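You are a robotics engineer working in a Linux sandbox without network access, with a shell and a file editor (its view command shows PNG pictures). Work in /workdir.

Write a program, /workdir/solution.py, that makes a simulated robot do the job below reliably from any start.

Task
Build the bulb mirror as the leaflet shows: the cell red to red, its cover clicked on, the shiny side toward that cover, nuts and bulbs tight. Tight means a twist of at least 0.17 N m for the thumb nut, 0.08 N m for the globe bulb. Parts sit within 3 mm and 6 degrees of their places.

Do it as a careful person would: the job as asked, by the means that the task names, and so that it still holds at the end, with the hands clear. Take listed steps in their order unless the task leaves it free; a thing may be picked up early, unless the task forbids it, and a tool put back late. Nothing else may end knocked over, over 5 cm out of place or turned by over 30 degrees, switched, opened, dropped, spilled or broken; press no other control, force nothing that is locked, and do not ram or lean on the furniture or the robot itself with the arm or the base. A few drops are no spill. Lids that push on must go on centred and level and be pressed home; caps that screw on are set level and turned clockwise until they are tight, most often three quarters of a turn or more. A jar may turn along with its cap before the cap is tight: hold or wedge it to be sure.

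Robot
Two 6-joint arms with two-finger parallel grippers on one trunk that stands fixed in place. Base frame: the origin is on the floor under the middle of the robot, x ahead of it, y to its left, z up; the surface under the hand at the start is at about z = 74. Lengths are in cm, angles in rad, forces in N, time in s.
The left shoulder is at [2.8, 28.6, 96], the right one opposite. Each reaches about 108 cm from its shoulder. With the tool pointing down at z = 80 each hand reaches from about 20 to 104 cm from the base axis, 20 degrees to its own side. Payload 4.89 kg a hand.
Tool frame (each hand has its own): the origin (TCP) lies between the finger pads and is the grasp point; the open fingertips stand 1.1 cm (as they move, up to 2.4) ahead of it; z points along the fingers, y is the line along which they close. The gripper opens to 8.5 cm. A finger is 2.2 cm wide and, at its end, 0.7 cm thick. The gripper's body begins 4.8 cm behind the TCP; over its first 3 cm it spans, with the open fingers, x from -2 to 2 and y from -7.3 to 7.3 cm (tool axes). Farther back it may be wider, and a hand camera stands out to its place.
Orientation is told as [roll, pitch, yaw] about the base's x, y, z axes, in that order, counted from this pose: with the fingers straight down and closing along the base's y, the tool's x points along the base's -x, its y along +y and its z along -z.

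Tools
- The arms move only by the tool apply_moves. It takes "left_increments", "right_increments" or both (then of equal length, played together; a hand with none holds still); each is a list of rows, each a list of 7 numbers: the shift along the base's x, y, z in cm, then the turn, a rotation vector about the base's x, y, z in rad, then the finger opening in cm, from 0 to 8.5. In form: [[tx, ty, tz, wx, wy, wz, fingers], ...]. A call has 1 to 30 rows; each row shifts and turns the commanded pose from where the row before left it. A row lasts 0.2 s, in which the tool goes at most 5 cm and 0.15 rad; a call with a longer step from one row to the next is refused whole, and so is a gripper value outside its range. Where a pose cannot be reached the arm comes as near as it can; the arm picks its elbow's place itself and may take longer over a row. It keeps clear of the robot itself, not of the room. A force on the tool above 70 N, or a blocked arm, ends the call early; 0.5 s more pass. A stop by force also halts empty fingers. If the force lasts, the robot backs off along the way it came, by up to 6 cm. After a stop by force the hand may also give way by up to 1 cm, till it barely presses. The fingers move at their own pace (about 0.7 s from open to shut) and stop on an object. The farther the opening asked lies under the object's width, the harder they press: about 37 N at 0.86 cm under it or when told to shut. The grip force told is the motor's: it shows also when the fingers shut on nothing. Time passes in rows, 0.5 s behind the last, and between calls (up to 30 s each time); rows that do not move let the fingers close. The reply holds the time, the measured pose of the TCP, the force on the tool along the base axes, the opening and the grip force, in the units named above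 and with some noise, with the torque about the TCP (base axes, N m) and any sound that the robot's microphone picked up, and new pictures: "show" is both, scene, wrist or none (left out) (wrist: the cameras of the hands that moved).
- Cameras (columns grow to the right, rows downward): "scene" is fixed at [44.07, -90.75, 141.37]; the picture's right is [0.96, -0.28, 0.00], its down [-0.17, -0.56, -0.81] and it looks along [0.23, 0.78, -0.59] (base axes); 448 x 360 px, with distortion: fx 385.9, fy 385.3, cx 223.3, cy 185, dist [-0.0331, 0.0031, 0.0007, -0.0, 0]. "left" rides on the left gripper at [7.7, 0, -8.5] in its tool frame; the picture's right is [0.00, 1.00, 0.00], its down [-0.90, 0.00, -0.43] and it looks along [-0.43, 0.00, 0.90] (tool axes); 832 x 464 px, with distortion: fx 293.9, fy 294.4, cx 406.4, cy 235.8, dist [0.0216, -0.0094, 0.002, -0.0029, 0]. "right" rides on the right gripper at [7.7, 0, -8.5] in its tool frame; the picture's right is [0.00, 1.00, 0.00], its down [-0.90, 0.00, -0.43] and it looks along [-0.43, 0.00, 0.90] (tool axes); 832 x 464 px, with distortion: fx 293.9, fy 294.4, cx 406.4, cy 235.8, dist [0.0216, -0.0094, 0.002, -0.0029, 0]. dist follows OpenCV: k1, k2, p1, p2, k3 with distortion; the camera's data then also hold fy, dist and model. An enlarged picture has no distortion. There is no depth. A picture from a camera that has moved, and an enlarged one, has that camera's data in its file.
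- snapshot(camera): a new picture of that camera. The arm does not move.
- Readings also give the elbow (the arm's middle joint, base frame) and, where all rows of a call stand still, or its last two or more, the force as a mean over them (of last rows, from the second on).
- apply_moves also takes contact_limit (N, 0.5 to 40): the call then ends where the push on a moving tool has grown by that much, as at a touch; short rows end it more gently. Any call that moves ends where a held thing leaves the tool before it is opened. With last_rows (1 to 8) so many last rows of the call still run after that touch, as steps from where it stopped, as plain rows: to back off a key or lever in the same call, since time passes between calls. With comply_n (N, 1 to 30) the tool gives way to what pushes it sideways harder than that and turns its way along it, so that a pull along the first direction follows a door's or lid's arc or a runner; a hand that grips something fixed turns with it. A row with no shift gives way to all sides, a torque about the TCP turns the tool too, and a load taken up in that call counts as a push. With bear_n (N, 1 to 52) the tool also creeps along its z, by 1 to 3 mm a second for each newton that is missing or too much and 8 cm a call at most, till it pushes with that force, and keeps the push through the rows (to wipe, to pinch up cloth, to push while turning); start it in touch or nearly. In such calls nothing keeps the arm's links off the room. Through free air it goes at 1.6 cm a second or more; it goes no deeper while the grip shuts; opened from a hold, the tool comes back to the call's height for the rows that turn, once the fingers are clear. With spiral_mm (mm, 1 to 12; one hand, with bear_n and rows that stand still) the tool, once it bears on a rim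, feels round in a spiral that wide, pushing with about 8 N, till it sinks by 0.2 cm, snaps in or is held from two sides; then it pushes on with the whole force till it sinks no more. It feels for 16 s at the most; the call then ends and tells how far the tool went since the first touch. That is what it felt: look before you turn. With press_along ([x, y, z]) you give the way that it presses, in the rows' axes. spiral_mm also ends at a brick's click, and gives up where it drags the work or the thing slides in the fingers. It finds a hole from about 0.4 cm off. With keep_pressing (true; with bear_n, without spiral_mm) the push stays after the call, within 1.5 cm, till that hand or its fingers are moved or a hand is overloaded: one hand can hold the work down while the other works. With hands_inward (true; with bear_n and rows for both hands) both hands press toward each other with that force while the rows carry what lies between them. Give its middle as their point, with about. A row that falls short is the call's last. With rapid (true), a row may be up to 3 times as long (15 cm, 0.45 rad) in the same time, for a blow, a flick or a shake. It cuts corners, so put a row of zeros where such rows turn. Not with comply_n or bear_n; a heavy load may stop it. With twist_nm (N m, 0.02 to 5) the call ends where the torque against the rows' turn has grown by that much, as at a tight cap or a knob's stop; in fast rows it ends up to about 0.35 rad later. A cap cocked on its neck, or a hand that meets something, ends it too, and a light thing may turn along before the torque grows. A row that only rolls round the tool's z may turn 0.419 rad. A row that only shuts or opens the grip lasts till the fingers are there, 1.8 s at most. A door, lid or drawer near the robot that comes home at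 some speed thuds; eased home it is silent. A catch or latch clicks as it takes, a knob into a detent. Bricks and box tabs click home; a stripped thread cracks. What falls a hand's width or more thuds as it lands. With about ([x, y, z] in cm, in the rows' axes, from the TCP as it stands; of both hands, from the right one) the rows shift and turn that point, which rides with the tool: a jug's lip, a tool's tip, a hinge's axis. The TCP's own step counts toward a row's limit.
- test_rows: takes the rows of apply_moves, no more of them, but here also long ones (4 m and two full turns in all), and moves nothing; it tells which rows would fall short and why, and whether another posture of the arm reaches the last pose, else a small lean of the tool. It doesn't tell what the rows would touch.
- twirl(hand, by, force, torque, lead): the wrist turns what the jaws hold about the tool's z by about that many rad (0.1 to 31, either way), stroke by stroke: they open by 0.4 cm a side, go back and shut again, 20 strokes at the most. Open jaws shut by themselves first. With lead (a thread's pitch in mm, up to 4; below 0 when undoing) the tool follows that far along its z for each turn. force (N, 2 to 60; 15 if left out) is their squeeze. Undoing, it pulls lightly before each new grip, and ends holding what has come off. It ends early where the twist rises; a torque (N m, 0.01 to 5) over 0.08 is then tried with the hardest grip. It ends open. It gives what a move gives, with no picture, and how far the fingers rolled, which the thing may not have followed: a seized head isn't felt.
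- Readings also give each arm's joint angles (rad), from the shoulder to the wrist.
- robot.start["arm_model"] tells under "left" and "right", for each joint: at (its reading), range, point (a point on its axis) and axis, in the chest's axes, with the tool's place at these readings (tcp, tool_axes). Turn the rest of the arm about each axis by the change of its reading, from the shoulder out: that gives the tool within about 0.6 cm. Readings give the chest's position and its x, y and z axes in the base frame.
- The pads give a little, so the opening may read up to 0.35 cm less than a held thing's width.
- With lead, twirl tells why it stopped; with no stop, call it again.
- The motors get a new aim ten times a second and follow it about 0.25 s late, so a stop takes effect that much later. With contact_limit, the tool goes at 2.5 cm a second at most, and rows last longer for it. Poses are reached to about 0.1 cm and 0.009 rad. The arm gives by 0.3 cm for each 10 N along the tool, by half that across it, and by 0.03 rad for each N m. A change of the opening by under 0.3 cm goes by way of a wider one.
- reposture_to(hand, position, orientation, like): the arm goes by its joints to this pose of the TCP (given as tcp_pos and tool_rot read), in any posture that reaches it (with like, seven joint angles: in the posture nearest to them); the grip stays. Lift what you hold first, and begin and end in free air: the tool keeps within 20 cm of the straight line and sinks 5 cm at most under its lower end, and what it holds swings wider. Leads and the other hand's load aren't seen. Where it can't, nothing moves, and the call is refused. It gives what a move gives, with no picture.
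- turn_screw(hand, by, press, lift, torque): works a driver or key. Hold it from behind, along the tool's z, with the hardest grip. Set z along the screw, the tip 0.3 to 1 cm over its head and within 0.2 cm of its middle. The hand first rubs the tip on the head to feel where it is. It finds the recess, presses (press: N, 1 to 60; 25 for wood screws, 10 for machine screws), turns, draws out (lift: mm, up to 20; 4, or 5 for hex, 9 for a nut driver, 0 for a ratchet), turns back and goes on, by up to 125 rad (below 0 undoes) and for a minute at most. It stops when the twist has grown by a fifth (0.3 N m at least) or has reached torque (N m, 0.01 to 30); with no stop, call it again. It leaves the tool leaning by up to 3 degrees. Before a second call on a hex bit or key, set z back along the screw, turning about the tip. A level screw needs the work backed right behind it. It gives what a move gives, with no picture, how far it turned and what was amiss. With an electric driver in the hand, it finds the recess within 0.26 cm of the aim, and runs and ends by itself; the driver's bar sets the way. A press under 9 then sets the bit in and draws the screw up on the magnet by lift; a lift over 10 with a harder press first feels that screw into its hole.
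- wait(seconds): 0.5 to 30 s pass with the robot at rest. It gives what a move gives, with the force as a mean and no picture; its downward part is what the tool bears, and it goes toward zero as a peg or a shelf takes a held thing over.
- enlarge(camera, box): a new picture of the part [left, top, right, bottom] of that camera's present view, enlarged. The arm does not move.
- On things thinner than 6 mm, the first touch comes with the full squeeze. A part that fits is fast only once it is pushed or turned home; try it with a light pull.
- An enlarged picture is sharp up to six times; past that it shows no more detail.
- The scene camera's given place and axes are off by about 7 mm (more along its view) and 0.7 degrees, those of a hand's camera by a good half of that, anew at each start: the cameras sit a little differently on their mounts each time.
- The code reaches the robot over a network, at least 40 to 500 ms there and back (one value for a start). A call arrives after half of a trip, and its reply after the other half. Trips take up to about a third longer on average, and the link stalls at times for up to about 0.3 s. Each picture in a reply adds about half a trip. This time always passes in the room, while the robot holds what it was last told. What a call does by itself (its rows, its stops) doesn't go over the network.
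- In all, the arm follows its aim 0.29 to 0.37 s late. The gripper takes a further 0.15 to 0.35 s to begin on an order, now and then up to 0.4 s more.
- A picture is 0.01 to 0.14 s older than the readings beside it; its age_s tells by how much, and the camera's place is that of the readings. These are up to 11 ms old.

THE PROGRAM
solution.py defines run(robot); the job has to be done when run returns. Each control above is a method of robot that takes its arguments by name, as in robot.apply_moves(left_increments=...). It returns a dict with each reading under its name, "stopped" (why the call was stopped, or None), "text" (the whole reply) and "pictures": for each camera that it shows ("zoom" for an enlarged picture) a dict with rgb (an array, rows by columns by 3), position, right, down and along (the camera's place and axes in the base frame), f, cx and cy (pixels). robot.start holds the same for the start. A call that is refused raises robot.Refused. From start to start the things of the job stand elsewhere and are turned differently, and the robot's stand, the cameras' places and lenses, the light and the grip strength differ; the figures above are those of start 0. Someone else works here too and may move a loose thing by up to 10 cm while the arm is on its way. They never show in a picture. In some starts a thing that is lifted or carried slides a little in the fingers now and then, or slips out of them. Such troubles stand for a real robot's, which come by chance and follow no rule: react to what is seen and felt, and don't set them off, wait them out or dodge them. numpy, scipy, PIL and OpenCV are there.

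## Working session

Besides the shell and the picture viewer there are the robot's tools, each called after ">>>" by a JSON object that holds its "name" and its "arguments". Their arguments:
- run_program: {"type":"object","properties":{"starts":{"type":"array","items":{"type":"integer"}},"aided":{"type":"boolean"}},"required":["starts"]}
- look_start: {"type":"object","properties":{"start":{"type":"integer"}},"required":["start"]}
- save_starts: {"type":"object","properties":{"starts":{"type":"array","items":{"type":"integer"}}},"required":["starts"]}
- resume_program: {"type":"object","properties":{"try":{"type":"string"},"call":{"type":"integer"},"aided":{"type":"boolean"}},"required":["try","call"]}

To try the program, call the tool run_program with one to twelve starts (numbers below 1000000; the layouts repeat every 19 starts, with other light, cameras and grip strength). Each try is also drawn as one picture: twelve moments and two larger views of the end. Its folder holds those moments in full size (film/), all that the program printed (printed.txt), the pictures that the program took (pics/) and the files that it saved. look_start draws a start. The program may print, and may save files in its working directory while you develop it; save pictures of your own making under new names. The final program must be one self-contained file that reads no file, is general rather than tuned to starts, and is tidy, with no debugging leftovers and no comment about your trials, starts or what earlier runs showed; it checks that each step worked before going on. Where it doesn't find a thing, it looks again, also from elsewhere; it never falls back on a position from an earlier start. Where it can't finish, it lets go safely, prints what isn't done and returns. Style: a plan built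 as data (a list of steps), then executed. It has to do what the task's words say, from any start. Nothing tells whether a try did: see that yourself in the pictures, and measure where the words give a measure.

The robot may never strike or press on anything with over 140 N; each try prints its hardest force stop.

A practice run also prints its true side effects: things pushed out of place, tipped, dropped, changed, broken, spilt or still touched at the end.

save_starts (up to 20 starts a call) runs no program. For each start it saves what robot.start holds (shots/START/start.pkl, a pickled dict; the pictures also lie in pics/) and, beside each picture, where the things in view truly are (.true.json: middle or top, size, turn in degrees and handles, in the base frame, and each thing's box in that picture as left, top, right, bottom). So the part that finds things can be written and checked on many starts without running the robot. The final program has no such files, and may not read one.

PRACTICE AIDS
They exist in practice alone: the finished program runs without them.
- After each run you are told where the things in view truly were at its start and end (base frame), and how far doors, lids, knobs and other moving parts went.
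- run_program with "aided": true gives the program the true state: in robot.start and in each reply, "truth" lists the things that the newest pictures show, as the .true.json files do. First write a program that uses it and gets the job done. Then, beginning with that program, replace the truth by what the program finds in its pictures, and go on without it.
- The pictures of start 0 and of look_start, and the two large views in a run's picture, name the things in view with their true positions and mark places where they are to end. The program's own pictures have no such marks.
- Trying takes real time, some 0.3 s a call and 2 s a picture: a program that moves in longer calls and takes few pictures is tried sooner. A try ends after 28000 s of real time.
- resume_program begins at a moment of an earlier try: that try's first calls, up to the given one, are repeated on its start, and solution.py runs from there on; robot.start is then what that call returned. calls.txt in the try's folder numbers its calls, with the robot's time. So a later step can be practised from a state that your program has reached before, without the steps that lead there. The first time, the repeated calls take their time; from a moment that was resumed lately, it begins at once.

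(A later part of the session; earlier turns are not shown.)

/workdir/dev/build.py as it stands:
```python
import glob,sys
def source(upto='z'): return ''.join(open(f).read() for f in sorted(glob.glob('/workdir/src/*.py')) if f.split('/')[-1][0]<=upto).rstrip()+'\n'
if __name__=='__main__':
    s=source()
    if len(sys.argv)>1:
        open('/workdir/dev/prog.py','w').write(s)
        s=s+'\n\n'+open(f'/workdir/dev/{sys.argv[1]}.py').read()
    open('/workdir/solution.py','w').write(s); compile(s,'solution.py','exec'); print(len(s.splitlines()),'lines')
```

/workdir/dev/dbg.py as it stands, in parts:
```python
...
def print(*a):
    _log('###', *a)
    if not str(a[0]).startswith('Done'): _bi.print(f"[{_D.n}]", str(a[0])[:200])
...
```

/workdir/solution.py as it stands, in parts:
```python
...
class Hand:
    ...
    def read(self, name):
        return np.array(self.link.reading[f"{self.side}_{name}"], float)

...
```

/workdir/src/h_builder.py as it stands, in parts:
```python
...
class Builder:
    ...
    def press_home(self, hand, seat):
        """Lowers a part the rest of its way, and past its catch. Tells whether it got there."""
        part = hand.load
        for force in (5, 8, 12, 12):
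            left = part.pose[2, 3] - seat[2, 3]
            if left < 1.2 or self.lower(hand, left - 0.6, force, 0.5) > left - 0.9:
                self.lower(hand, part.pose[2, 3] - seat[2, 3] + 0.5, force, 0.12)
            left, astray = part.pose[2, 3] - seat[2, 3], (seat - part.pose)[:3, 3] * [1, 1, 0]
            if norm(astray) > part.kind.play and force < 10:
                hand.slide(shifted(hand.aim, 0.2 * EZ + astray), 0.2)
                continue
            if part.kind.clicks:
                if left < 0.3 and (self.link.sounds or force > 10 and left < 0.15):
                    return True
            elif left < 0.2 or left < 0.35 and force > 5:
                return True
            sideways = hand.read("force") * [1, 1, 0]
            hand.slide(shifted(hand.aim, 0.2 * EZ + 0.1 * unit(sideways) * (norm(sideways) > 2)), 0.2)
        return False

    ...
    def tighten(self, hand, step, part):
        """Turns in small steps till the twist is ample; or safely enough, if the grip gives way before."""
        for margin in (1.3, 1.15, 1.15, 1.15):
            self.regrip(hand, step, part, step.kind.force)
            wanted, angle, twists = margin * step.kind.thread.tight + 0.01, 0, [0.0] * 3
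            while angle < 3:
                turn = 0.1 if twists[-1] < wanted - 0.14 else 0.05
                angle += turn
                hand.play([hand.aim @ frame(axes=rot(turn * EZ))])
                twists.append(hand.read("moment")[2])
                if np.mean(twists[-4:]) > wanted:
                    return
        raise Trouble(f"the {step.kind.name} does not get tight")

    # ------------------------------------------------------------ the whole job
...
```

```bash
cd /workdir; cat src/f_arms.py
```

```text
# ---------------------------------------------------------------- the arms
ROLL_LIMIT = 2.88
SHARP = 0.035  # the size of a pixel, on the thing looked at, that will do for measuring
LINK_RADII = np.array([7.0] * 5 + [7.5] * 3 + [6.0] * 9 + [6.3] * 4 + [4.5] * 2)
CAMERA = camera_model()


class Arm:
    """An arm's kinematics, for many poses at once. The last joint rolls the tool about its own axis."""

    def __init__(self, model, chest):
        self.moving = np.flatnonzero(np.any(model["axis"], 1))
        self.home, self.limits = (np.array(model[key])[self.moving] for key in ("at", "range"))
        self.points = carry(chest, np.array(model["point"])[self.moving])
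        self.axes = unit(np.array(model["axis"])[self.moving]) @ chest[:3, :3].T
        self.tool = chest @ frame(model["tcp"], rot(rotvec(np.array(model["tool_axes"]).T)))
        self.clockwise = np.sign(self.axes[5] @ self.tool[:3, 2])

    def chain(self, joints):
        """The joints' points and axes, and the tool's pose."""
        link, points, axes = frame(np.zeros((len(joints), 3))), [], []
        for point, axis, angle in zip(self.points, self.axes, (joints - self.home).T):
            points.append(carry(link, point))
            axes.append(link[:, :3, :3] @ axis)
            turn = rot(angle[:, None] * axis)
            link = link @ frame(point - turn @ point, turn)
        return np.stack(points, 1), np.stack(axes, 1), link @ self.tool

    def solve(self, poses):
        """Joint angles for tool poses, and the slack that is left.

        It is used up where a joint nears its limit, the arm its full stretch, or the hand its own shoulder."""
        joints = np.tile(self.home, (len(poses), 1))
        for _ in range(24):
            points, axes, tool = self.chain(joints)
            ahead, axes = tool[:, None, :3, 2], axes[:, :5]
            miss = np.hstack([poses[:, :3, 3] - tool[:, :3, 3], 25 * np.cross(tool[:, :3, 2], poses[:, :3, 2])])
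            if norm(miss).max() < 1e-3:
                break
            slopes = np.concatenate([np.cross(axes, tool[:, None, :3, 3] - points[:, :5]),
                                     25 * (axes - ahead * (axes * ahead).sum(2, keepdims=True))], 2)
            step = np.linalg.solve(slopes @ slopes.swapaxes(1, 2) + 2 * np.eye(5), slopes @ miss[..., None])[..., 0]
            joints[:, :5] += step * np.minimum(1, 0.3 / (np.abs(step).max(1, keepdims=True) + 1e-12))
        roll = np.arctan2((poses[:, :3, 0] * tool[:, :3, 1]).sum(1), (poses[:, :3, 0] * tool[:, :3, 0]).sum(1))
        joints[:, 5] = wrap(joints[:, 5] + self.clockwise * roll)
        slack = np.c_[joints - self.limits[:, 0] - 0.05, self.limits[:, 1] - 0.05 - joints,
                      joints[:, 2] - 0.3, 2.66 - joints[:, 2],
                      np.abs(np.sin(joints[:, 4])) - 0.35, ROLL_LIMIT + 0.1 - np.abs(joints[:, 5]),
                      norm(carry(tool, -7 * EZ) - points[:, 1]) / 20 - 1].min(1)
        return joints, np.where(norm(miss) < 0.05, slack, np.minimum(slack, 0) - 0.2 * norm(miss))

    def roll(self, poses):
        """How far the wrist is rolled clockwise at these poses."""
        return self.clockwise * self.solve(poses)[0][:, 5]

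    def rolled(self, poses, rolls):
        """The same poses with the wrist rolled to given angles."""
        return poses @ frame(axes=rot((rolls - self.roll(poses))[:, None] * EZ))

    def links(self, joints):
        """Middles of the balls (LINK_RADII) that enclose the arm."""
        points, _, tool = self.chain(joints)
        top, flange = carry(tool, [0, 0, -24]), carry(tool, [0, 0, -15])
        inward = unit(points[:, 1] - points[:, 0])
        limbs = ((points[:, 1], points[:, 2] + 13 * inward, 5), (points[:, 2] + 22 * inward, points[:, 2] + inward, 3),
                 (points[:, 2], points[:, 3], 9), (points[:, 3], points[:, 4], 2), (points[:, 4], top, 2), (top, flange, 2))
        return np.stack([start + (end - start) * (k + 1) / count for start, end, count in limbs for k in range(count)], 1)


@lru_cache(maxsize=None)
def hand_skin(opening):
    """Points all over a hand, and the margin that each needs: the fingers may come closer to things than the rest."""
    model = Model()
    model.solids = gripper_model(opening).solids[[0, 1, 3, 4]]
    fingers, body = model.skin(0.6), np.vstack([gripper_model(opening).skin(1.3), CAMERA.skin(1.3)])
    points = np.vstack([fingers, body[body[:, 2] < tip_reach(opening) - 4.2]])
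    return points, np.where(np.arange(len(points)) < len(fingers), 0, 0.45)


def hand_room(obstacles, poses, opening):
    """How much room a hand has at each pose, up to 2.5 cm."""
    points, margins = hand_skin(round(opening, 1))
    chunks = np.array_split(poses.reshape(-1, 4, 4), poses.size // 1600 + 1)
    room = np.concatenate([(obstacles.distance(carry(chunk, points)) - margins).min(1) for chunk in chunks])
    return room.reshape(poses.shape[:-2])


def hang(poses, points):
    """How far points that are given in the tool's frame reach under its origin, at each pose."""
    return -(poses[..., 2, :3] @ points.T).min(-1)


def backed_off(poses, distances):
    """Each pose drawn back along its tool's axis by each distance."""
    return poses[..., None, :, :] @ frame(-np.array(distances, float)[:, None] * EZ)


class Hand:
    """One arm with its gripper and camera: its readings, its plain moves and its pictures."""

    def __init__(self, link, side):
        self.link, self.side, self.camera = link, side, Camera()
        start = link.reading
        self.arm = Arm(start["arm_model"][side], frame(start["chest position"], np.array(start["chest axes"]).T))
        self.aim, self.opening = self.pose, min(8.5, self.width)
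        self.lens = start["pictures"][side]
        self.mount = inverse(self.pose) @ View(self.lens, self.camera, None).told
        self.load, self.hold = None, None  # the part in the fingers, and its Hold
        self.held, self.source = None, None  # its pose in the tool's frame, and the pose that it was taken from

    def read(self, name):
        return np.array(self.link.reading[f"{self.side}_{name}"], float)

    @property
    def pose(self):
        return frame(self.read("tcp_pos"), Rotation.from_euler("xyz", self.read("tool_rot")).as_matrix() @ DOWN)

    @property
    def width(self):
        return float(self.read("grip_width"))

    @property
    def other(self):
        return next(hand for hand in self.link.hands if hand is not self)

    def pinches(self, width):
        return self.read("finger_force") > 2 and max(0.3 * width, width - 0.55) < self.width < width + 0.45

    def bulk(self, pose=None, camera=True):
        """The arm and hand as placed models, now or at another pose."""
        pose, links = self.pose if pose is None else pose, Model()
        for middle, radius in zip(self.arm.links(self.arm.solve(pose[None])[0])[0], LINK_RADII):
            links.solid(middle - radius, middle + radius, BALL)
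        return [(gripper_model(round(self.width, 1)), pose)] + [(CAMERA, pose), (links, UPRIGHT)] * camera

    def arm_room(self, obstacles, poses, least_slack=0.0):
        """How much room the arm has at each pose; less than none where it is out of reach."""
        joints, slack = self.arm.solve(poses.reshape(-1, 4, 4))
        room = (obstacles.distance(self.arm.links(joints), 12) - LINK_RADII)[:, 4:].min(1) - 0.5
        return np.where(slack > least_slack, room, -9).reshape(poses.shape[:-2])

    def play(self, poses, **options):
        """Runs through the poses, one to a row. Tells whether the move was stopped or fell short.

        The arm strays a little on a long way and jitters at each stop, so the aim is drawn toward where it arrives."""
        start, stopped = self.aim, False
        for first in range(0, len(poses), 30):
            rows = []
            for pose in poses[first:first + 30]:
                rows.append(np.r_[pose[:3, 3] - self.aim[:3, 3], rotvec(pose @ inverse(self.aim)), self.opening].tolist())
                self.aim = pose
            stopped = bool(self.link.call("apply_moves", **{f"{self.side}_increments": rows}, **options)["stopped"])
            stray = 0.9 + 0.012 * gap(start, self.aim)[0]
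            if not stopped and gap(self.pose, self.aim)[0] > stray:
                self.link.call("wait", seconds=1)
                stopped = gap(self.pose, self.aim)[0] > stray
            if stopped:
                self.aim = self.pose
                break
        self.aim = shifted(self.aim, min(1, 0.45 + gap(start, self.aim)[0] / 12) * (self.pose - self.aim)[:3, 3])
        if self.load:
            self.load.pose = self.pose @ self.held
        return stopped

    def way_to(self, goal, step):
        distance, angle = gap(self.aim, goal)
        return between(self.aim, goal, int(max(distance / step, angle / 0.14)) + 1)

    def slide(self, goal, step=2.0, **options):
        """Goes straight to a pose. Tells whether the move was stopped."""
        return self.play([*self.way_to(goal, step), goal], **options)

    def rest(self, rows=2):
        self.play([self.aim] * rows)

    def settle(self, goal):
        """Makes sure that the hand has come to the goal."""
        for _ in range(3):
            distance, angle = gap(self.pose, goal)
            if distance < 0.9 and angle < 0.025:
                return
            self.rest(3)
            self.aim = self.pose
            if gap(self.aim, goal)[0] < 3:
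                self.slide(goal, 1.0)
        self.aim = self.pose
        raise Trouble(f"the {self.side} arm did not reach its goal")

    def grip(self, opening):
        """Moves the fingers and waits till they are there, or press on something."""
        closing, self.opening = opening < self.width, float(np.clip(opening, 0, 8.5))
        for _ in range(4):
            self.rest(3)
            if abs(self.width - self.opening) < 0.12 or (closing and self.read("finger_force") > 2):
                return

    def pinch(self, width, force):
        """Closes the fingers on a thing of a known width, with about that force or with all they have."""
        self.grip(max(0, width - 0.1 - 1.05 * force / self.link.strength))

    def let_go(self, opening):
        self.load = None
        self.grip(opening)

    def view_from(self, pose, picture=None, robot=None):
        """A picture as a view; without one, the view that the camera would have from a pose."""
        view = View(picture or self.lens, self.camera, Solids(self.bulk(pose, False) + (robot or self.other.bulk())))
        if picture is None:
            view.told = pose @ self.mount
        return view

    def glance(self):
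        return self.view_from(self.pose, self.link.call("snapshot", camera=self.side)["pictures"][self.side])

    def look(self, points):
        """Enlarged pictures that, side by side, show what is to be seen of some points."""
        whole, views = self.view_from(self.pose), []
        seen = whole.sees(points)
        points = points[seen] if seen.any() else points
        pixels = np.clip(whole.project(points), 0, whole.size)
        zoom = np.clip(np.median(norm(points - whole.eye)) / whole.focal[0] / SHARP, 1, 6)
        low, span = pixels.min(0) - 16, np.ptp(pixels, axis=0) + 32
        counts = np.clip(np.ceil(span * zoom / whole.size - 0.4), 1, (2, 3))
        half = np.clip(span / counts / 2 + 2, whole.size / 12, whole.size / 2 - 1)
        for tile, filled in zip(*np.unique((pixels - low) * counts // span, axis=0, return_counts=True)):
            if filled > 0.06 * len(points):
                middle = np.clip(low + (tile + 0.5) * span / counts, half, whole.size - 1 - half)
                box = [int(edge) for edge in (*(middle - half), *(middle + half))]
                picture = self.link.call("enlarge", camera=self.side, box=box)["pictures"]["zoom"]
                views.append(self.view_from(self.pose, picture))
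        return views


class Link:
    """The line to the robot, and its latest readings."""

    def __init__(self, robot):
        self.robot, self.reading, self.sounds = robot, dict(robot.start), ""
        self.strength = 15.0  # the hardest grip read so far
        self.hands = [Hand(self, side) for side in ("left", "right")]

    def call(self, control, **arguments):
        try:
            reply = getattr(self.robot, control)(**arguments)
        except self.robot.Refused as refusal:
            for hand in self.hands:
                hand.aim = hand.pose
            raise Trouble(f"the robot refused a call: {refusal}") from refusal
        self.reading.update(reply)
        self.sounds += str(reply.get("heard") or "")
        self.strength = max(self.strength, *(hand.read("finger_force") for hand in self.hands))
        return reply
```

```bash
cd /workdir; python - <<'E'
p='src/h_builder.py'; s=open(p).read()
a="""                if np.mean(twists[-4:]) > wanted:
                    return
"""
b="""                if np.mean(twists[-4:]) > wanted:
                    print(f"The {step.kind.name} is tightened to {np.mean(twists[-4:]):.2f} N m.")
                    return
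"""
assert s.count(a)==1; s=s.replace(a,b)
a="""                if left < 0.3 and (self.link.sounds or force > 10 and left < 0.15):
"""
b="""                if self.link.sounds and left < 0.8 or force > 10 and left < 0.15:
"""
assert s.count(a)==1; s=s.replace(a,b)
open(p,'w').write(s)
E
python dev/build.py; rm -rf tmp/src_v24; cp -r src tmp/src_v24; cp solution.py tmp/solution_v24_clean.py
cat > dev/mem.sh <<'E'
#!/bin/bash
while true; do echo "$(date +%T) avail $(free -m | awk '/Mem/{print $7}') : $(ps -eo rss,comm --sort=-rss | awk 'NR>1&&$1>40000{printf "%d ", $1/1024}')"; sleep 3; done
E
chmod +x dev/mem.sh; nohup setsid dev/mem.sh > tmp/mem.txt 2>&1 &
sleep 4; cat tmp/mem.txt
```

```text
2250 lines
nohup: failed to run command 'setsid': No such file or directory
```

```bash
cd /workdir; nohup dev/mem.sh > tmp/mem.txt 2>&1 &
sleep 4; cat /workdir/tmp/mem.txt
```

```text
15:05:09 avail 3648 : 
15:05:12 avail 3648 : 
```

>>> {"name": "run_program", "arguments": {"starts": [86,87,88,89,90,91,92,93,94,95,96,97]}}

```text
start 86: the program ran to its end; ended at 1407 s after 663 calls; force stops 0; side effects: none; picture: runs/030_start86/film.png
truly, at the start (base frame, cm): mirror foot middle [55.3, 3.0, 82.2], turned -177.0 degrees; grooved post middle [60.9, 35.6, 80.0], turned -177.0 degrees; grooved post middle [61.6, 21.6, 80.0], turned -177.0 degrees; mirror panel middle [68.6, 29.0, 79.9], turned -87.0 degrees; light bar middle [48.5, 28.8, 76.6], turned 131.0 degrees; battery cell middle [51.9, -20.0, 75.4], turned -90.0 degrees; battery cover middle [60.4, -8.7, 75.2], turned -63.0 degrees; thumb nut middle [78.1, -28.3, 74.6], turned 168.0 degrees; thumb nut middle [43.3, -13.7, 74.6], turned -64.0 degrees; globe bulb middle [74.7,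 -20.0, 76.2], turned 108.0 degrees; globe bulb middle [52.2, -10.5, 76.2], turned 54.0 degrees; globe bulb middle [50.3, -38.9, 76.2], turned 98.0 degrees; frame tray middle [59.5, 28.5, 75.7], turned -87.0 degrees; mirror leaflet middle [84.6, 5.6, 87.3], turned -89.0 degrees; bulb tray middle [58.5, -26.0, 75.0], turned -90.0 degrees
truly, at the end (base frame, cm): mirror foot middle [55.1, 3.1, 82.2], turned -178.0 degrees; grooved post middle [65.1, 1.5, 81.7], turned -177.0 degrees; grooved post middle [45.5, 0.7, 81.7], turned 3.0 degrees; mirror panel middle [55.2, 1.1, 81.6], turned -178.0 degrees; light bar middle [55.2, 1.1, 88.8], turned -178.0 degrees; battery cell middle [55.0, 5.5, 77.3], turned -178.0 degrees; battery cover middle [55.0, 5.5, 77.5], turned 2.0 degrees; thumb nut middle [65.2, 1.5, 89.6], turned 176.0 degrees; thumb nut middle [45.2, 0.7, 89.6], turned -74.0 degrees; globe bulb middle [50.0, 0.9, 91.3], turned 130.0 degrees; globe bulb middle [55.2, 1.1, 91.3], turned 62.0 degrees; globe bulb middle [60.4, 1.3, 91.3], turned 147.0 degrees; frame tray middle [59.5, 28.5, 75.7], turned -87.0 degrees; bulb tray middle [58.5, -26.0, 75.0], turned -90.0 degrees
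Done: the cell, red end to the red plate.
Done: the cover.
Done: the first post, groove inward.
Done: the second post, groove inward.
Done: the panel, shiny side to the cover.
Done: the light bar.
The nut is tightened to 0.28 N m.
Done: the first nut.
The nut is tightened to 0.28 N m.
Done: the second nut.
The bulb is tightened to 0.12 N m.
Done: the middle bulb.
The bulb is tightened to 0.13 N m.
Done: the second bulb.
The bulb is tightened to 0.12 N m.
Done: the third bulb.

start 87: the simulator could not run this start; take another

start 88: the program ran to its end; ended at 1443 s after 652 calls; force stops 0; side effects: none; picture: runs/030_start88/film.png
truly, at the start (base frame, cm): mirror foot middle [51.1, -1.9, 82.2], turned 32.0 degrees; grooved post middle [57.0, 32.5, 80.0], turned 178.0 degrees; grooved post middle [56.5, 18.5, 80.0], turned 178.0 degrees; mirror panel middle [64.1, 25.2, 79.9], turned -92.0 degrees; light bar middle [48.5, 25.8, 76.9], turned -92.0 degrees; battery cell middle [46.9, -25.0, 75.4], turned -90.0 degrees; battery cover middle [42.0, -47.8, 75.2], turned -173.0 degrees; thumb nut middle [55.8, -47.4, 74.6], turned -88.0 degrees; thumb nut middle [38.2, -32.7, 74.6], turned 34.0 degrees; globe bulb middle [38.1, -25.1, 76.2], turned 77.0 degrees; globe bulb middle [63.9, -33.2, 76.7], turned 144.0 degrees; globe bulb middle [54.1, -29.8, 76.7], turned 146.0 degrees; bulb tray middle [53.5, -31.0, 75.0], turned -90.0 degrees; frame tray middle [54.9, 25.5, 75.7], turned -92.0 degrees; mirror leaflet middle [80.9, -11.3, 87.3], turned -101.0 degrees
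truly, at the end (base frame, cm): mirror foot middle [51.1, -1.9, 82.2], turned 30.0 degrees; grooved post middle [41.7, -5.1, 81.7], turned 28.0 degrees; grooved post middle [58.6, 4.7, 81.7], turned -150.0 degrees; mirror panel middle [50.1, -0.2, 81.6], turned 30.0 degrees; light bar middle [50.0, -0.2, 88.8], turned -150.0 degrees; battery cell middle [52.3, -4.0, 77.3], turned 30.0 degrees; battery cover middle [52.3, -4.0, 77.5], turned -150.0 degrees; thumb nut middle [41.5, -5.2, 89.6], turned -69.0 degrees; thumb nut middle [58.8, 4.9, 89.6], turned 39.0 degrees; globe bulb middle [50.0, -0.2, 91.3], turned 112.0 degrees; globe bulb middle [45.5, -2.8, 91.3], turned 118.0 degrees; globe bulb middle [54.5, 2.4, 91.3], turned -178.0 degrees; bulb tray middle [53.7, -31.0, 75.0], turned -90.0 degrees; frame tray middle [54.9, 25.5, 75.7], turned -92.0 degrees
Done: the cell, red end to the red plate.
Done: the cover.
Done: the first post, groove inward.
Done: the second post, groove inward.
Done: the panel, shiny side to the cover.
Done: the light bar.
The nut is tightened to 0.23 N m.
Done: the first nut.
The nut is tightened to 0.25 N m.
Done: the second nut.
The bulb is tightened to 0.14 N m.
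Done: the middle bulb.
The bulb is tightened to 0.12 N m.
Done: the second bulb.
The bulb is tightened to 0.12 N m.
Done: the third bulb.

start 89: the simulator could not run this start; take another

start 90: the program ran to its end; ended at 1558 s after 645 calls; force stops 0; side effects: none; picture: runs/030_start90/film.png
truly, at the start (base frame, cm): mirror foot middle [55.5, -8.0, 82.2], turned -90.0 degrees; grooved post middle [57.7, 29.3, 80.0], turned 178.0 degrees; grooved post middle [57.1, 15.3, 80.0], turned 178.0 degrees; mirror panel middle [64.8, 22.0, 79.9], turned -92.0 degrees; light bar middle [42.6, 6.5, 76.0], turned -72.0 degrees; battery cell middle [46.9, -30.0, 75.4], turned -90.0 degrees; battery cover middle [52.8, -41.6, 75.7], turned 116.0 degrees; thumb nut middle [65.9, -49.0, 74.9], turned 151.0 degrees; thumb nut middle [46.4, -15.9, 74.6], turned -43.0 degrees; globe bulb middle [65.9, -5.4, 76.2], turned 116.0 degrees; globe bulb middle [51.5, -50.7, 76.2], turned 20.0 degrees; globe bulb middle [68.7, -37.1, 76.2], turned 98.0 degrees; frame tray middle [55.6, 22.4, 75.7], turned -92.0 degrees; bulb tray middle [53.5, -36.0, 75.0], turned -90.0 degrees; mirror leaflet middle [80.7, -3.6, 87.3], turned -89.0 degrees
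truly, at the end (base frame, cm): mirror foot middle [55.5, -8.0, 82.2], turned -90.0 degrees; grooved post middle [57.5, 1.8, 81.7], turned -90.0 degrees; grooved post middle [57.5, -17.7, 81.7], turned 89.0 degrees; mirror panel middle [57.5, -8.0, 81.6], turned -90.0 degrees; light bar middle [57.5, -8.0, 88.8], turned -90.0 degrees; battery cover middle [53.1, -8.0, 77.5], turned 89.0 degrees; thumb nut middle [57.5, 2.0, 89.6], turned 155.0 degrees; thumb nut middle [57.4, -18.0, 89.6], turned -37.0 degrees; globe bulb middle [57.5, -8.0, 91.3], turned 122.0 degrees; globe bulb middle [57.5, -2.8, 91.3], turned 64.0 degrees; globe bulb middle [57.5, -13.2, 91.3], turned 177.0 degrees; bulb tray middle [53.6, -36.0, 75.0], turned -90.0 degrees; frame tray middle [55.6, 22.4, 75.7], turned -92.0 degrees
Done: the cell, red end to the red plate.
Done: the cover.
Done: the first post, groove inward.
Done: the second post, groove inward.
Done: the panel, shiny side to the cover.
Done: the light bar.
The nut is tightened to 0.24 N m.
Done: the first nut.
The nut is tightened to 0.24 N m.
Done: the second nut.
The bulb is tightened to 0.12 N m.
Done: the middle bulb.
The bulb is tightened to 0.12 N m.
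Done: the second bulb.
The bulb is looked for anew.
The bulb is tightened to 0.12 N m.
Done: the third bulb.

start 91: the simulator could not run this start; take another

start 92: the program ran to its end; ended at 1429 s after 653 calls; force stops 0; side effects: none; picture: runs/030_start92/film.png
truly, at the start (base frame, cm): mirror foot middle [59.1, 9.1, 82.2], turned 55.0 degrees; grooved post middle [55.9, 44.1, 80.0], turned 172.0 degrees; grooved post middle [54.0, 30.2, 80.0], turned 172.0 degrees; mirror panel middle [62.3, 36.2, 79.9], turned -98.0 degrees; light bar middle [38.7, 41.3, 75.6], turned -103.0 degrees; battery cell middle [47.4, -13.6, 75.4], turned -88.0 degrees; battery cover middle [47.6, -25.1, 75.7], turned -88.0 degrees; thumb nut middle [50.4, -33.9, 74.6], turned 118.0 degrees; thumb nut middle [64.8, -10.5, 75.2], turned -25.0 degrees; globe bulb middle [37.6, -6.5, 76.2], turned -114.0 degrees; globe bulb middle [42.3, 11.1, 76.2], turned 31.0 degrees; globe bulb middle [73.7, -19.6, 76.2], turned -9.0 degrees; bulb tray middle [54.3, -19.4, 75.0], turned -88.0 degrees; frame tray middle [53.2, 37.4, 75.7], turned -98.0 degrees; mirror leaflet middle [81.0, 7.0, 87.3], turned -90.0 degrees
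truly, at the end (base frame, cm): mirror foot middle [59.1, 9.0, 82.2], turned 55.0 degrees; grooved post middle [51.9, 2.1, 81.7], turned 57.0 degrees; grooved post middle [63.1, 18.2, 81.7], turned -126.0 degrees; mirror panel middle [57.4, 10.2, 81.6], turned 55.0 degrees; light bar middle [57.5, 10.1, 88.8], turned -125.0 degrees; battery cell middle [61.1, 7.6, 77.3], turned 55.0 degrees; battery cover middle [61.1, 7.6, 77.5], turned -125.0 degrees; thumb nut middle [51.7, 1.9, 89.6], turned 102.0 degrees; thumb nut middle [63.2, 18.3, 89.6], turned -22.0 degrees; globe bulb middle [60.5, 14.3, 91.3], turned -100.0 degrees; globe bulb middle [57.5, 10.1, 91.3], turned 46.0 degrees; globe bulb middle [54.5, 5.8, 91.3], turned 19.0 degrees; frame tray middle [53.2, 37.4, 75.7], turned -98.0 degrees; bulb tray middle [54.3, -19.4, 75.0], turned -88.0 degrees
Done: the cell, red end to the red plate.
Done: the cover.
Done: the first post, groove inward.
Done: the second post, groove inward.
Done: the panel, shiny side to the cover.
Done: the light bar.
The nut is tightened to 0.24 N m.
Done: the first nut.
The nut is tightened to 0.27 N m.
Done: the second nut.
The bulb is tightened to 0.13 N m.
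Done: the middle bulb.
The bulb is tightened to 0.12 N m.
Done: the second bulb.
The bulb is tightened to 0.14 N m.
Done: the third bulb.

start 93: the program ran to its end; ended at 1444 s after 672 calls; force stops 0; side effects: none; picture: runs/030_start93/film.png
truly, at the start (base frame, cm): mirror foot middle [53.4, -15.9, 82.2], turned 177.0 degrees; grooved post middle [54.7, 28.8, 80.0], turned -179.0 degrees; grooved post middle [55.0, 14.8, 80.0], turned -179.0 degrees; mirror panel middle [62.3, 21.9, 79.9], turned -89.0 degrees; light bar middle [43.5, 18.5, 76.7], turned 67.0 degrees; battery cell middle [48.0, -30.6, 75.4], turned -91.0 degrees; battery cover middle [48.4, -40.1, 75.7], turned 39.0 degrees; thumb nut middle [65.2, -7.1, 74.6], turned -179.0 degrees; thumb nut middle [43.7, -31.6, 75.2], turned -172.0 degrees; globe bulb middle [38.0, -35.7, 76.2], turned -72.0 degrees; globe bulb middle [64.3, -43.3, 76.7], turned 66.0 degrees; globe bulb middle [66.9, -54.7, 76.2], turned 95.0 degrees; bulb tray middle [54.6, -36.6, 75.0], turned -91.0 degrees; mirror leaflet middle [80.9, 1.3, 87.3], turned -88.0 degrees; frame tray middle [53.1, 21.7, 75.7], turned -89.0 degrees
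truly, at the end (base frame, cm): mirror foot middle [53.5, -16.1, 82.2], turned 177.0 degrees; grooved post middle [63.2, -18.7, 81.7], turned 175.0 degrees; grooved post middle [43.7, -17.6, 81.7], turned -3.0 degrees; mirror panel middle [53.4, -18.1, 81.6], turned 177.0 degrees; light bar middle [53.4, -18.1, 88.8], turned -3.0 degrees; battery cell middle [53.7, -13.7, 77.3], turned 176.0 degrees; battery cover middle [53.7, -13.7, 77.5], turned -3.0 degrees; thumb nut middle [63.4, -18.7, 89.6], turned 156.0 degrees; thumb nut middle [43.4, -17.6, 89.6], turned -171.0 degrees; globe bulb middle [53.4, -18.1, 91.3], turned -44.0 degrees; globe bulb middle [48.2, -17.8, 91.3], turned 97.0 degrees; globe bulb middle [58.6, -18.4, 91.3], turned 138.0 degrees; bulb tray middle [54.6, -36.6, 75.0], turned -91.0 degrees; frame tray middle [53.1, 21.7, 75.7], turned -89.0 degrees
Done: the cell, red end to the red plate.
Done: the cover.
Done: the first post, groove inward.
Done: the second post, groove inward.
Done: the panel, shiny side to the cover.
Done: the light bar.
The nut is tightened to 0.25 N m.
Done: the first nut.
The nut is tightened to 0.23 N m.
Done: the second nut.
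The bulb is tightened to 0.12 N m.
Done: the middle bulb.
The bulb is tightened to 0.12 N m.
Done: the second bulb.
The bulb is tightened to 0.13 N m.
Done: the third bulb.

start 94: the program ran to its end; ended at 1415 s after 640 calls; force stops 0; side effects: none; picture: runs/030_start94/film.png
truly, at the start (base frame, cm): mirror foot middle [64.6, -7.3, 82.2], turned -82.0 degrees; grooved post middle [67.4, 29.9, 80.0], turned 178.0 degrees; grooved post middle [67.1, 15.9, 80.0], turned 178.0 degrees; mirror panel middle [74.7, 22.7, 79.9], turned -92.0 degrees; light bar middle [62.3, 27.0, 76.6], turned 92.0 degrees; battery cell middle [58.7, -28.7, 75.4], turned -95.0 degrees; battery cover middle [47.9, -33.6, 75.2], turned -98.0 degrees; thumb nut middle [54.3, -15.5, 74.6], turned 37.0 degrees; thumb nut middle [57.0, -47.8, 74.9], turned 167.0 degrees; globe bulb middle [53.7, -8.0, 76.2], turned 115.0 degrees; globe bulb middle [48.2, -7.4, 76.2], turned -85.0 degrees; globe bulb middle [75.4, -10.4, 76.2], turned 1.0 degrees; bulb tray middle [64.8, -35.3, 75.0], turned -95.0 degrees; frame tray middle [65.5, 23.0, 75.7], turned -92.0 degrees; mirror leaflet middle [90.2, -8.3, 87.3], turned -93.0 degrees
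truly, at the end (base frame, cm): mirror foot middle [64.6, -7.3, 82.2], turned -82.0 degrees; grooved post middle [65.2, 2.6, 81.7], turned -82.0 degrees; grooved post middle [67.8, -16.8, 81.7], turned 99.0 degrees; mirror panel middle [66.5, -7.1, 81.6], turned -82.0 degrees; light bar middle [66.5, -7.0, 88.8], turned 98.0 degrees; battery cell middle [62.2, -7.6, 77.3], turned -82.0 degrees; battery cover middle [62.2, -7.6, 77.5], turned -82.0 degrees; thumb nut middle [67.9, -17.0, 89.6], turned 50.0 degrees; thumb nut middle [65.2, 2.9, 89.6], turned -165.0 degrees; globe bulb middle [67.2, -12.1, 91.3], turned 161.0 degrees; globe bulb middle [65.8, -1.8, 91.3], turned -46.0 degrees; globe bulb middle [66.5, -7.0, 91.3], turned 13.0 degrees; bulb tray middle [64.8, -35.3, 75.0], turned -95.0 degrees; frame tray middle [65.5, 23.0, 75.7], turned -92.0 degrees
Done: the cell, red end to the red plate.
Done: the cover.
Done: the first post, groove inward.
Done: the second post, groove inward.
Done: the panel, shiny side to the cover.
Done: the light bar.
The nut is tightened to 0.24 N m.
Done: the first nut.
The nut is tightened to 0.26 N m.
Done: the second nut.
The bulb is tightened to 0.12 N m.
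Done: the middle bulb.
The bulb is tightened to 0.12 N m.
Done: the second bulb.
The bulb is tightened to 0.13 N m.
Done: the third bulb.

start 95: the program ran to its end; ended at 1452 s after 719 calls; force stops 0; side effects: none; picture: runs/030_start95/film.png
truly, at the start (base frame, cm): mirror foot middle [78.2, -7.2, 82.2], turned -81.0 degrees; grooved post middle [70.4, 29.6, 80.0], turned 176.0 degrees; grooved post middle [69.4, 15.6, 80.0], turned 176.0 degrees; mirror panel middle [77.3, 22.0, 79.9], turned -94.0 degrees; light bar middle [73.8, 38.4, 76.0], turned 7.0 degrees; battery cell middle [61.9, -30.0, 75.4], turned -90.0 degrees; battery cover middle [67.3, -42.9, 75.7], turned 64.0 degrees; thumb nut middle [83.5, -23.7, 74.6], turned -27.0 degrees; thumb nut middle [53.7, -39.6, 74.6], turned -7.0 degrees; globe bulb middle [62.1, -3.0, 76.2], turned -156.0 degrees; globe bulb middle [63.2, -15.2, 76.2], turned -21.0 degrees; globe bulb middle [78.5, -54.1, 76.2], turned 57.0 degrees; bulb tray middle [68.5, -36.0, 75.0], turned -90.0 degrees; frame tray middle [68.1, 22.7, 75.7], turned -94.0 degrees
truly, at the end (base frame, cm): mirror foot middle [78.3, -7.1, 82.2], turned -82.0 degrees; grooved post middle [78.8, 2.8, 81.7], turned -82.0 degrees; grooved post middle [81.6, -16.6, 81.7], turned 100.0 degrees; mirror panel middle [80.2, -6.9, 81.6], turned -82.0 degrees; light bar middle [80.3, -6.9, 88.8], turned -82.0 degrees; battery cover middle [75.9, -7.5, 77.5], turned 98.0 degrees; thumb nut middle [81.7, -16.8, 89.6], turned -48.0 degrees; thumb nut middle [78.8, 3.0, 89.6], turned 6.0 degrees; globe bulb middle [80.3, -6.9, 91.3], turned -176.0 degrees; globe bulb middle [81.0, -12.0, 91.3], turned 32.0 degrees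; globe bulb middle [79.6, -1.7, 91.3], turned 48.0 degrees; bulb tray middle [68.6, -36.0, 75.0], turned -90.0 degrees; frame tray middle [68.1, 22.7, 75.7], turned -94.0 degrees
Done: the cell, red end to the red plate.
Done: the cover.
Done: the first post, groove inward.
Done: the second post, groove inward.
Done: the panel, shiny side to the cover.
Done: the light bar.
The nut is tightened to 0.24 N m.
Done: the first nut.
The nut is tightened to 0.23 N m.
Done: the second nut.
The bulb is tightened to 0.16 N m.
Done: the middle bulb.
The bulb is tightened to 0.13 N m.
At the second bulb: the bulb is 0.27 cm off its seat.
The bulb is tightened to 0.12 N m.
At the second bulb: the bulb is 0.32 cm off its seat.
The bulb is tightened to 0.15 N m.
Done: the second bulb.
At the third bulb: the bulb is not where it was.
The bulb is looked for anew.
The bulb is tightened to 0.13 N m.
Done: the third bulb.

start 96: the simulator could not run this start; take another

start 97: the program ran to its end; ended at 1373 s after 646 calls; force stops 0; side effects: none; picture: runs/030_start97/film.png
truly, at the start (base frame, cm): mirror foot middle [60.5, 7.0, 82.2], turned -90.0 degrees; grooved post middle [62.9, 44.7, 80.0], turned 176.0 degrees; grooved post middle [62.0, 30.7, 80.0], turned 176.0 degrees; mirror panel middle [69.8, 37.3, 79.9], turned -94.0 degrees; light bar middle [50.7, 35.5, 76.7], turned -90.0 degrees; battery cell middle [53.0, -17.8, 75.4], turned -96.0 degrees; battery cover middle [46.7, -3.6, 75.2], turned -29.0 degrees; thumb nut middle [68.7, -12.2, 74.9], turned 70.0 degrees; thumb nut middle [61.8, -7.5, 74.6], turned 84.0 degrees; globe bulb middle [51.2, 8.9, 76.2], turned -116.0 degrees; globe bulb middle [67.7, -20.7,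 76.7], turned -86.0 degrees; globe bulb middle [68.8, -1.3, 76.2], turned -175.0 degrees; bulb tray middle [59.0, -24.4, 75.0], turned -96.0 degrees; frame tray middle [60.7, 37.8, 75.7], turned -94.0 degrees; mirror leaflet middle [84.7, 4.8, 87.3], turned -90.0 degrees
truly, at the end (base frame, cm): mirror foot middle [60.5, 7.1, 82.2], turned -90.0 degrees; grooved post middle [62.6, 16.9, 81.7], turned -90.0 degrees; grooved post middle [62.5, -2.7, 81.7], turned 90.0 degrees; mirror panel middle [62.6, 7.1, 81.6], turned -90.0 degrees; light bar middle [62.5, 7.1, 88.8], turned -90.0 degrees; battery cell middle [58.1, 7.1, 77.3], turned -90.0 degrees; battery cover middle [58.1, 7.1, 77.5], turned -90.0 degrees; thumb nut middle [62.5, 17.1, 89.6], turned 46.0 degrees; thumb nut middle [62.5, -2.9, 89.6], turned 52.0 degrees; globe bulb middle [62.5, 1.9, 91.3], turned -156.0 degrees; globe bulb middle [62.5, 12.3, 91.3], turned -36.0 degrees; globe bulb middle [62.5, 7.1, 91.3], turned -156.0 degrees; frame tray middle [60.7, 37.8, 75.7], turned -94.0 degrees; bulb tray middle [59.0, -24.4, 75.0], turned -96.0 degrees
Done: the cell, red end to the red plate.
Done: the cover.
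Done: the first post, groove inward.
Done: the second post, groove inward.
Done: the panel, shiny side to the cover.
Done: the light bar.
The nut is tightened to 0.23 N m.
Done: the first nut.
The nut is tightened to 0.28 N m.
Done: the second nut.
The bulb is tightened to 0.12 N m.
Done: the middle bulb.
The bulb is tightened to 0.12 N m.
Done: the second bulb.
The bulb is tightened to 0.13 N m.
Done: the third bulb.
```

```bash
cd /workdir; wc -l tmp/mem.txt; sort -k3 -n tmp/mem.txt | head -8; awk 'NR%25==1' tmp/mem.txt | head -60; for s in 87 89 91 96; do echo == $s; ls runs/030_start$s; cat runs/030_start$s/printed.txt 2>/dev/null| tail -3; ls -la --time-style=full-iso runs/030_start$s/pics | tail -2; done
```

```text
785 tmp/mem.txt
15:10:49 avail 40 : 354 352 351 349 348 348 346 346 341 334 327 226 
15:10:54 avail 83 : 321 318 318 316 315 313 313 312 310 305 297 292 
15:10:46 avail 88 : 363 362 360 358 357 357 355 355 350 330 235 233 
15:10:43 avail 179 : 363 362 360 358 357 357 355 355 350 235 233 227 
15:10:40 avail 211 : 363 362 360 358 357 357 355 350 336 235 233 227 
15:18:46 avail 255 : 322 321 320 316 316 314 308 298 296 
15:10:37 avail 310 : 363 362 360 358 357 357 355 350 235 233 231 227 
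15:10:25 avail 312 : 363 362 360 358 357 355 350 342 235 233 231 227 
15:05:09 avail 3648 : 
15:06:24 avail 3646 : 
15:07:40 avail 2597 : 249 227 224 220 96 96 96 95 
15:08:57 avail 1341 : 237 237 236 233 230 230 229 227 222 220 219 216 
15:10:13 avail 409 : 363 360 359 358 357 355 350 237 235 233 231 227 
15:22:52 avail 1112 : 329 327 326 326 325 324 320 316 
15:24:07 avail 1094 : 329 328 327 327 325 324 321 316 
15:25:22 avail 1080 : 329 328 327 327 325 324 321 316 
15:26:38 avail 1071 : 329 328 327 327 325 324 321 316 
15:27:53 avail 1072 : 329 328 327 327 325 324 321 316 
15:29:09 avail 1059 : 329 328 327 327 325 324 321 316 
15:30:24 avail 1060 : 329 328 327 327 325 324 321 316 
15:31:40 avail 1060 : 329 328 327 327 325 324 321 316 
15:32:55 avail 1063 : 329 328 327 327 325 324 321 316 
15:34:11 avail 1064 : 329 328 327 327 325 324 321 316 
15:35:26 avail 1064 : 329 328 327 327 325 324 321 316 
15:36:41 avail 1061 : 329 328 327 327 325 325 321 316 
15:37:57 avail 1057 : 329 328 328 327 325 325 321 317 
15:39:12 avail 1061 : 329 328 328 327 325 325 321 317 
15:40:28 avail 1062 : 329 328 328 327 325 325 321 317 
15:41:43 avail 1058 : 329 328 328 327 325 325 321 317 
15:42:59 avail 1058 : 329 328 328 327 325 325 321 317 
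15:44:14 avail 1058 : 329 328 328 327 325 325 321 317 
15:45:29 avail 1058 : 329 328 328 327 325 325 321 317 
15:46:45 avail 1058 : 329 328 328 327 325 325 321 317 
15:48:01 avail 1223 : 329 328 327 325 325 321 317 179 
15:49:16 avail 1636 : 329 327 321 317 197 194 184 179 
15:50:32 avail 1990 : 305 254 202 195 184 183 182 179 
15:51:47 avail 2331 : 305 254 202 195 183 182 
15:53:03 avail 2539 : 305 254 202 183 182 
15:54:18 avail 3368 : 254 
15:55:34 avail 3567 : 
== 87
pics
printed.txt
solution.py
-rw-r--r-- 1 agent agent    194 1970-01-01 00:00:00.000000000 +0000 067_zoom.json
-rw-r--r-- 1 agent agent 396981 1970-01-01 00:00:00.000000000 +0000 067_zoom.png
== 89
pics
printed.txt
solution.py
-rw-r--r-- 1 agent agent    192 1970-01-01 00:00:00.000000000 +0000 096_zoom.json
-rw-r--r-- 1 agent agent 437884 1970-01-01 00:00:00.000000000 +0000 096_zoom.png
== 91
pics
printed.txt
solution.py
-rw-r--r-- 1 agent agent    199 1970-01-01 00:00:00.000000000 +0000 059_zoom.json
-rw-r--r-- 1 agent agent 387720 1970-01-01 00:00:00.000000000 +0000 059_zoom.png
== 96
pics
printed.txt
solution.py
-rw-r--r-- 1 agent agent    200 1970-01-01 00:00:00.000000000 +0000 056_zoom.json
-rw-r--r-- 1 agent agent 418422 1970-01-01 00:00:00.000000000 +0000 056_zoom.png
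```

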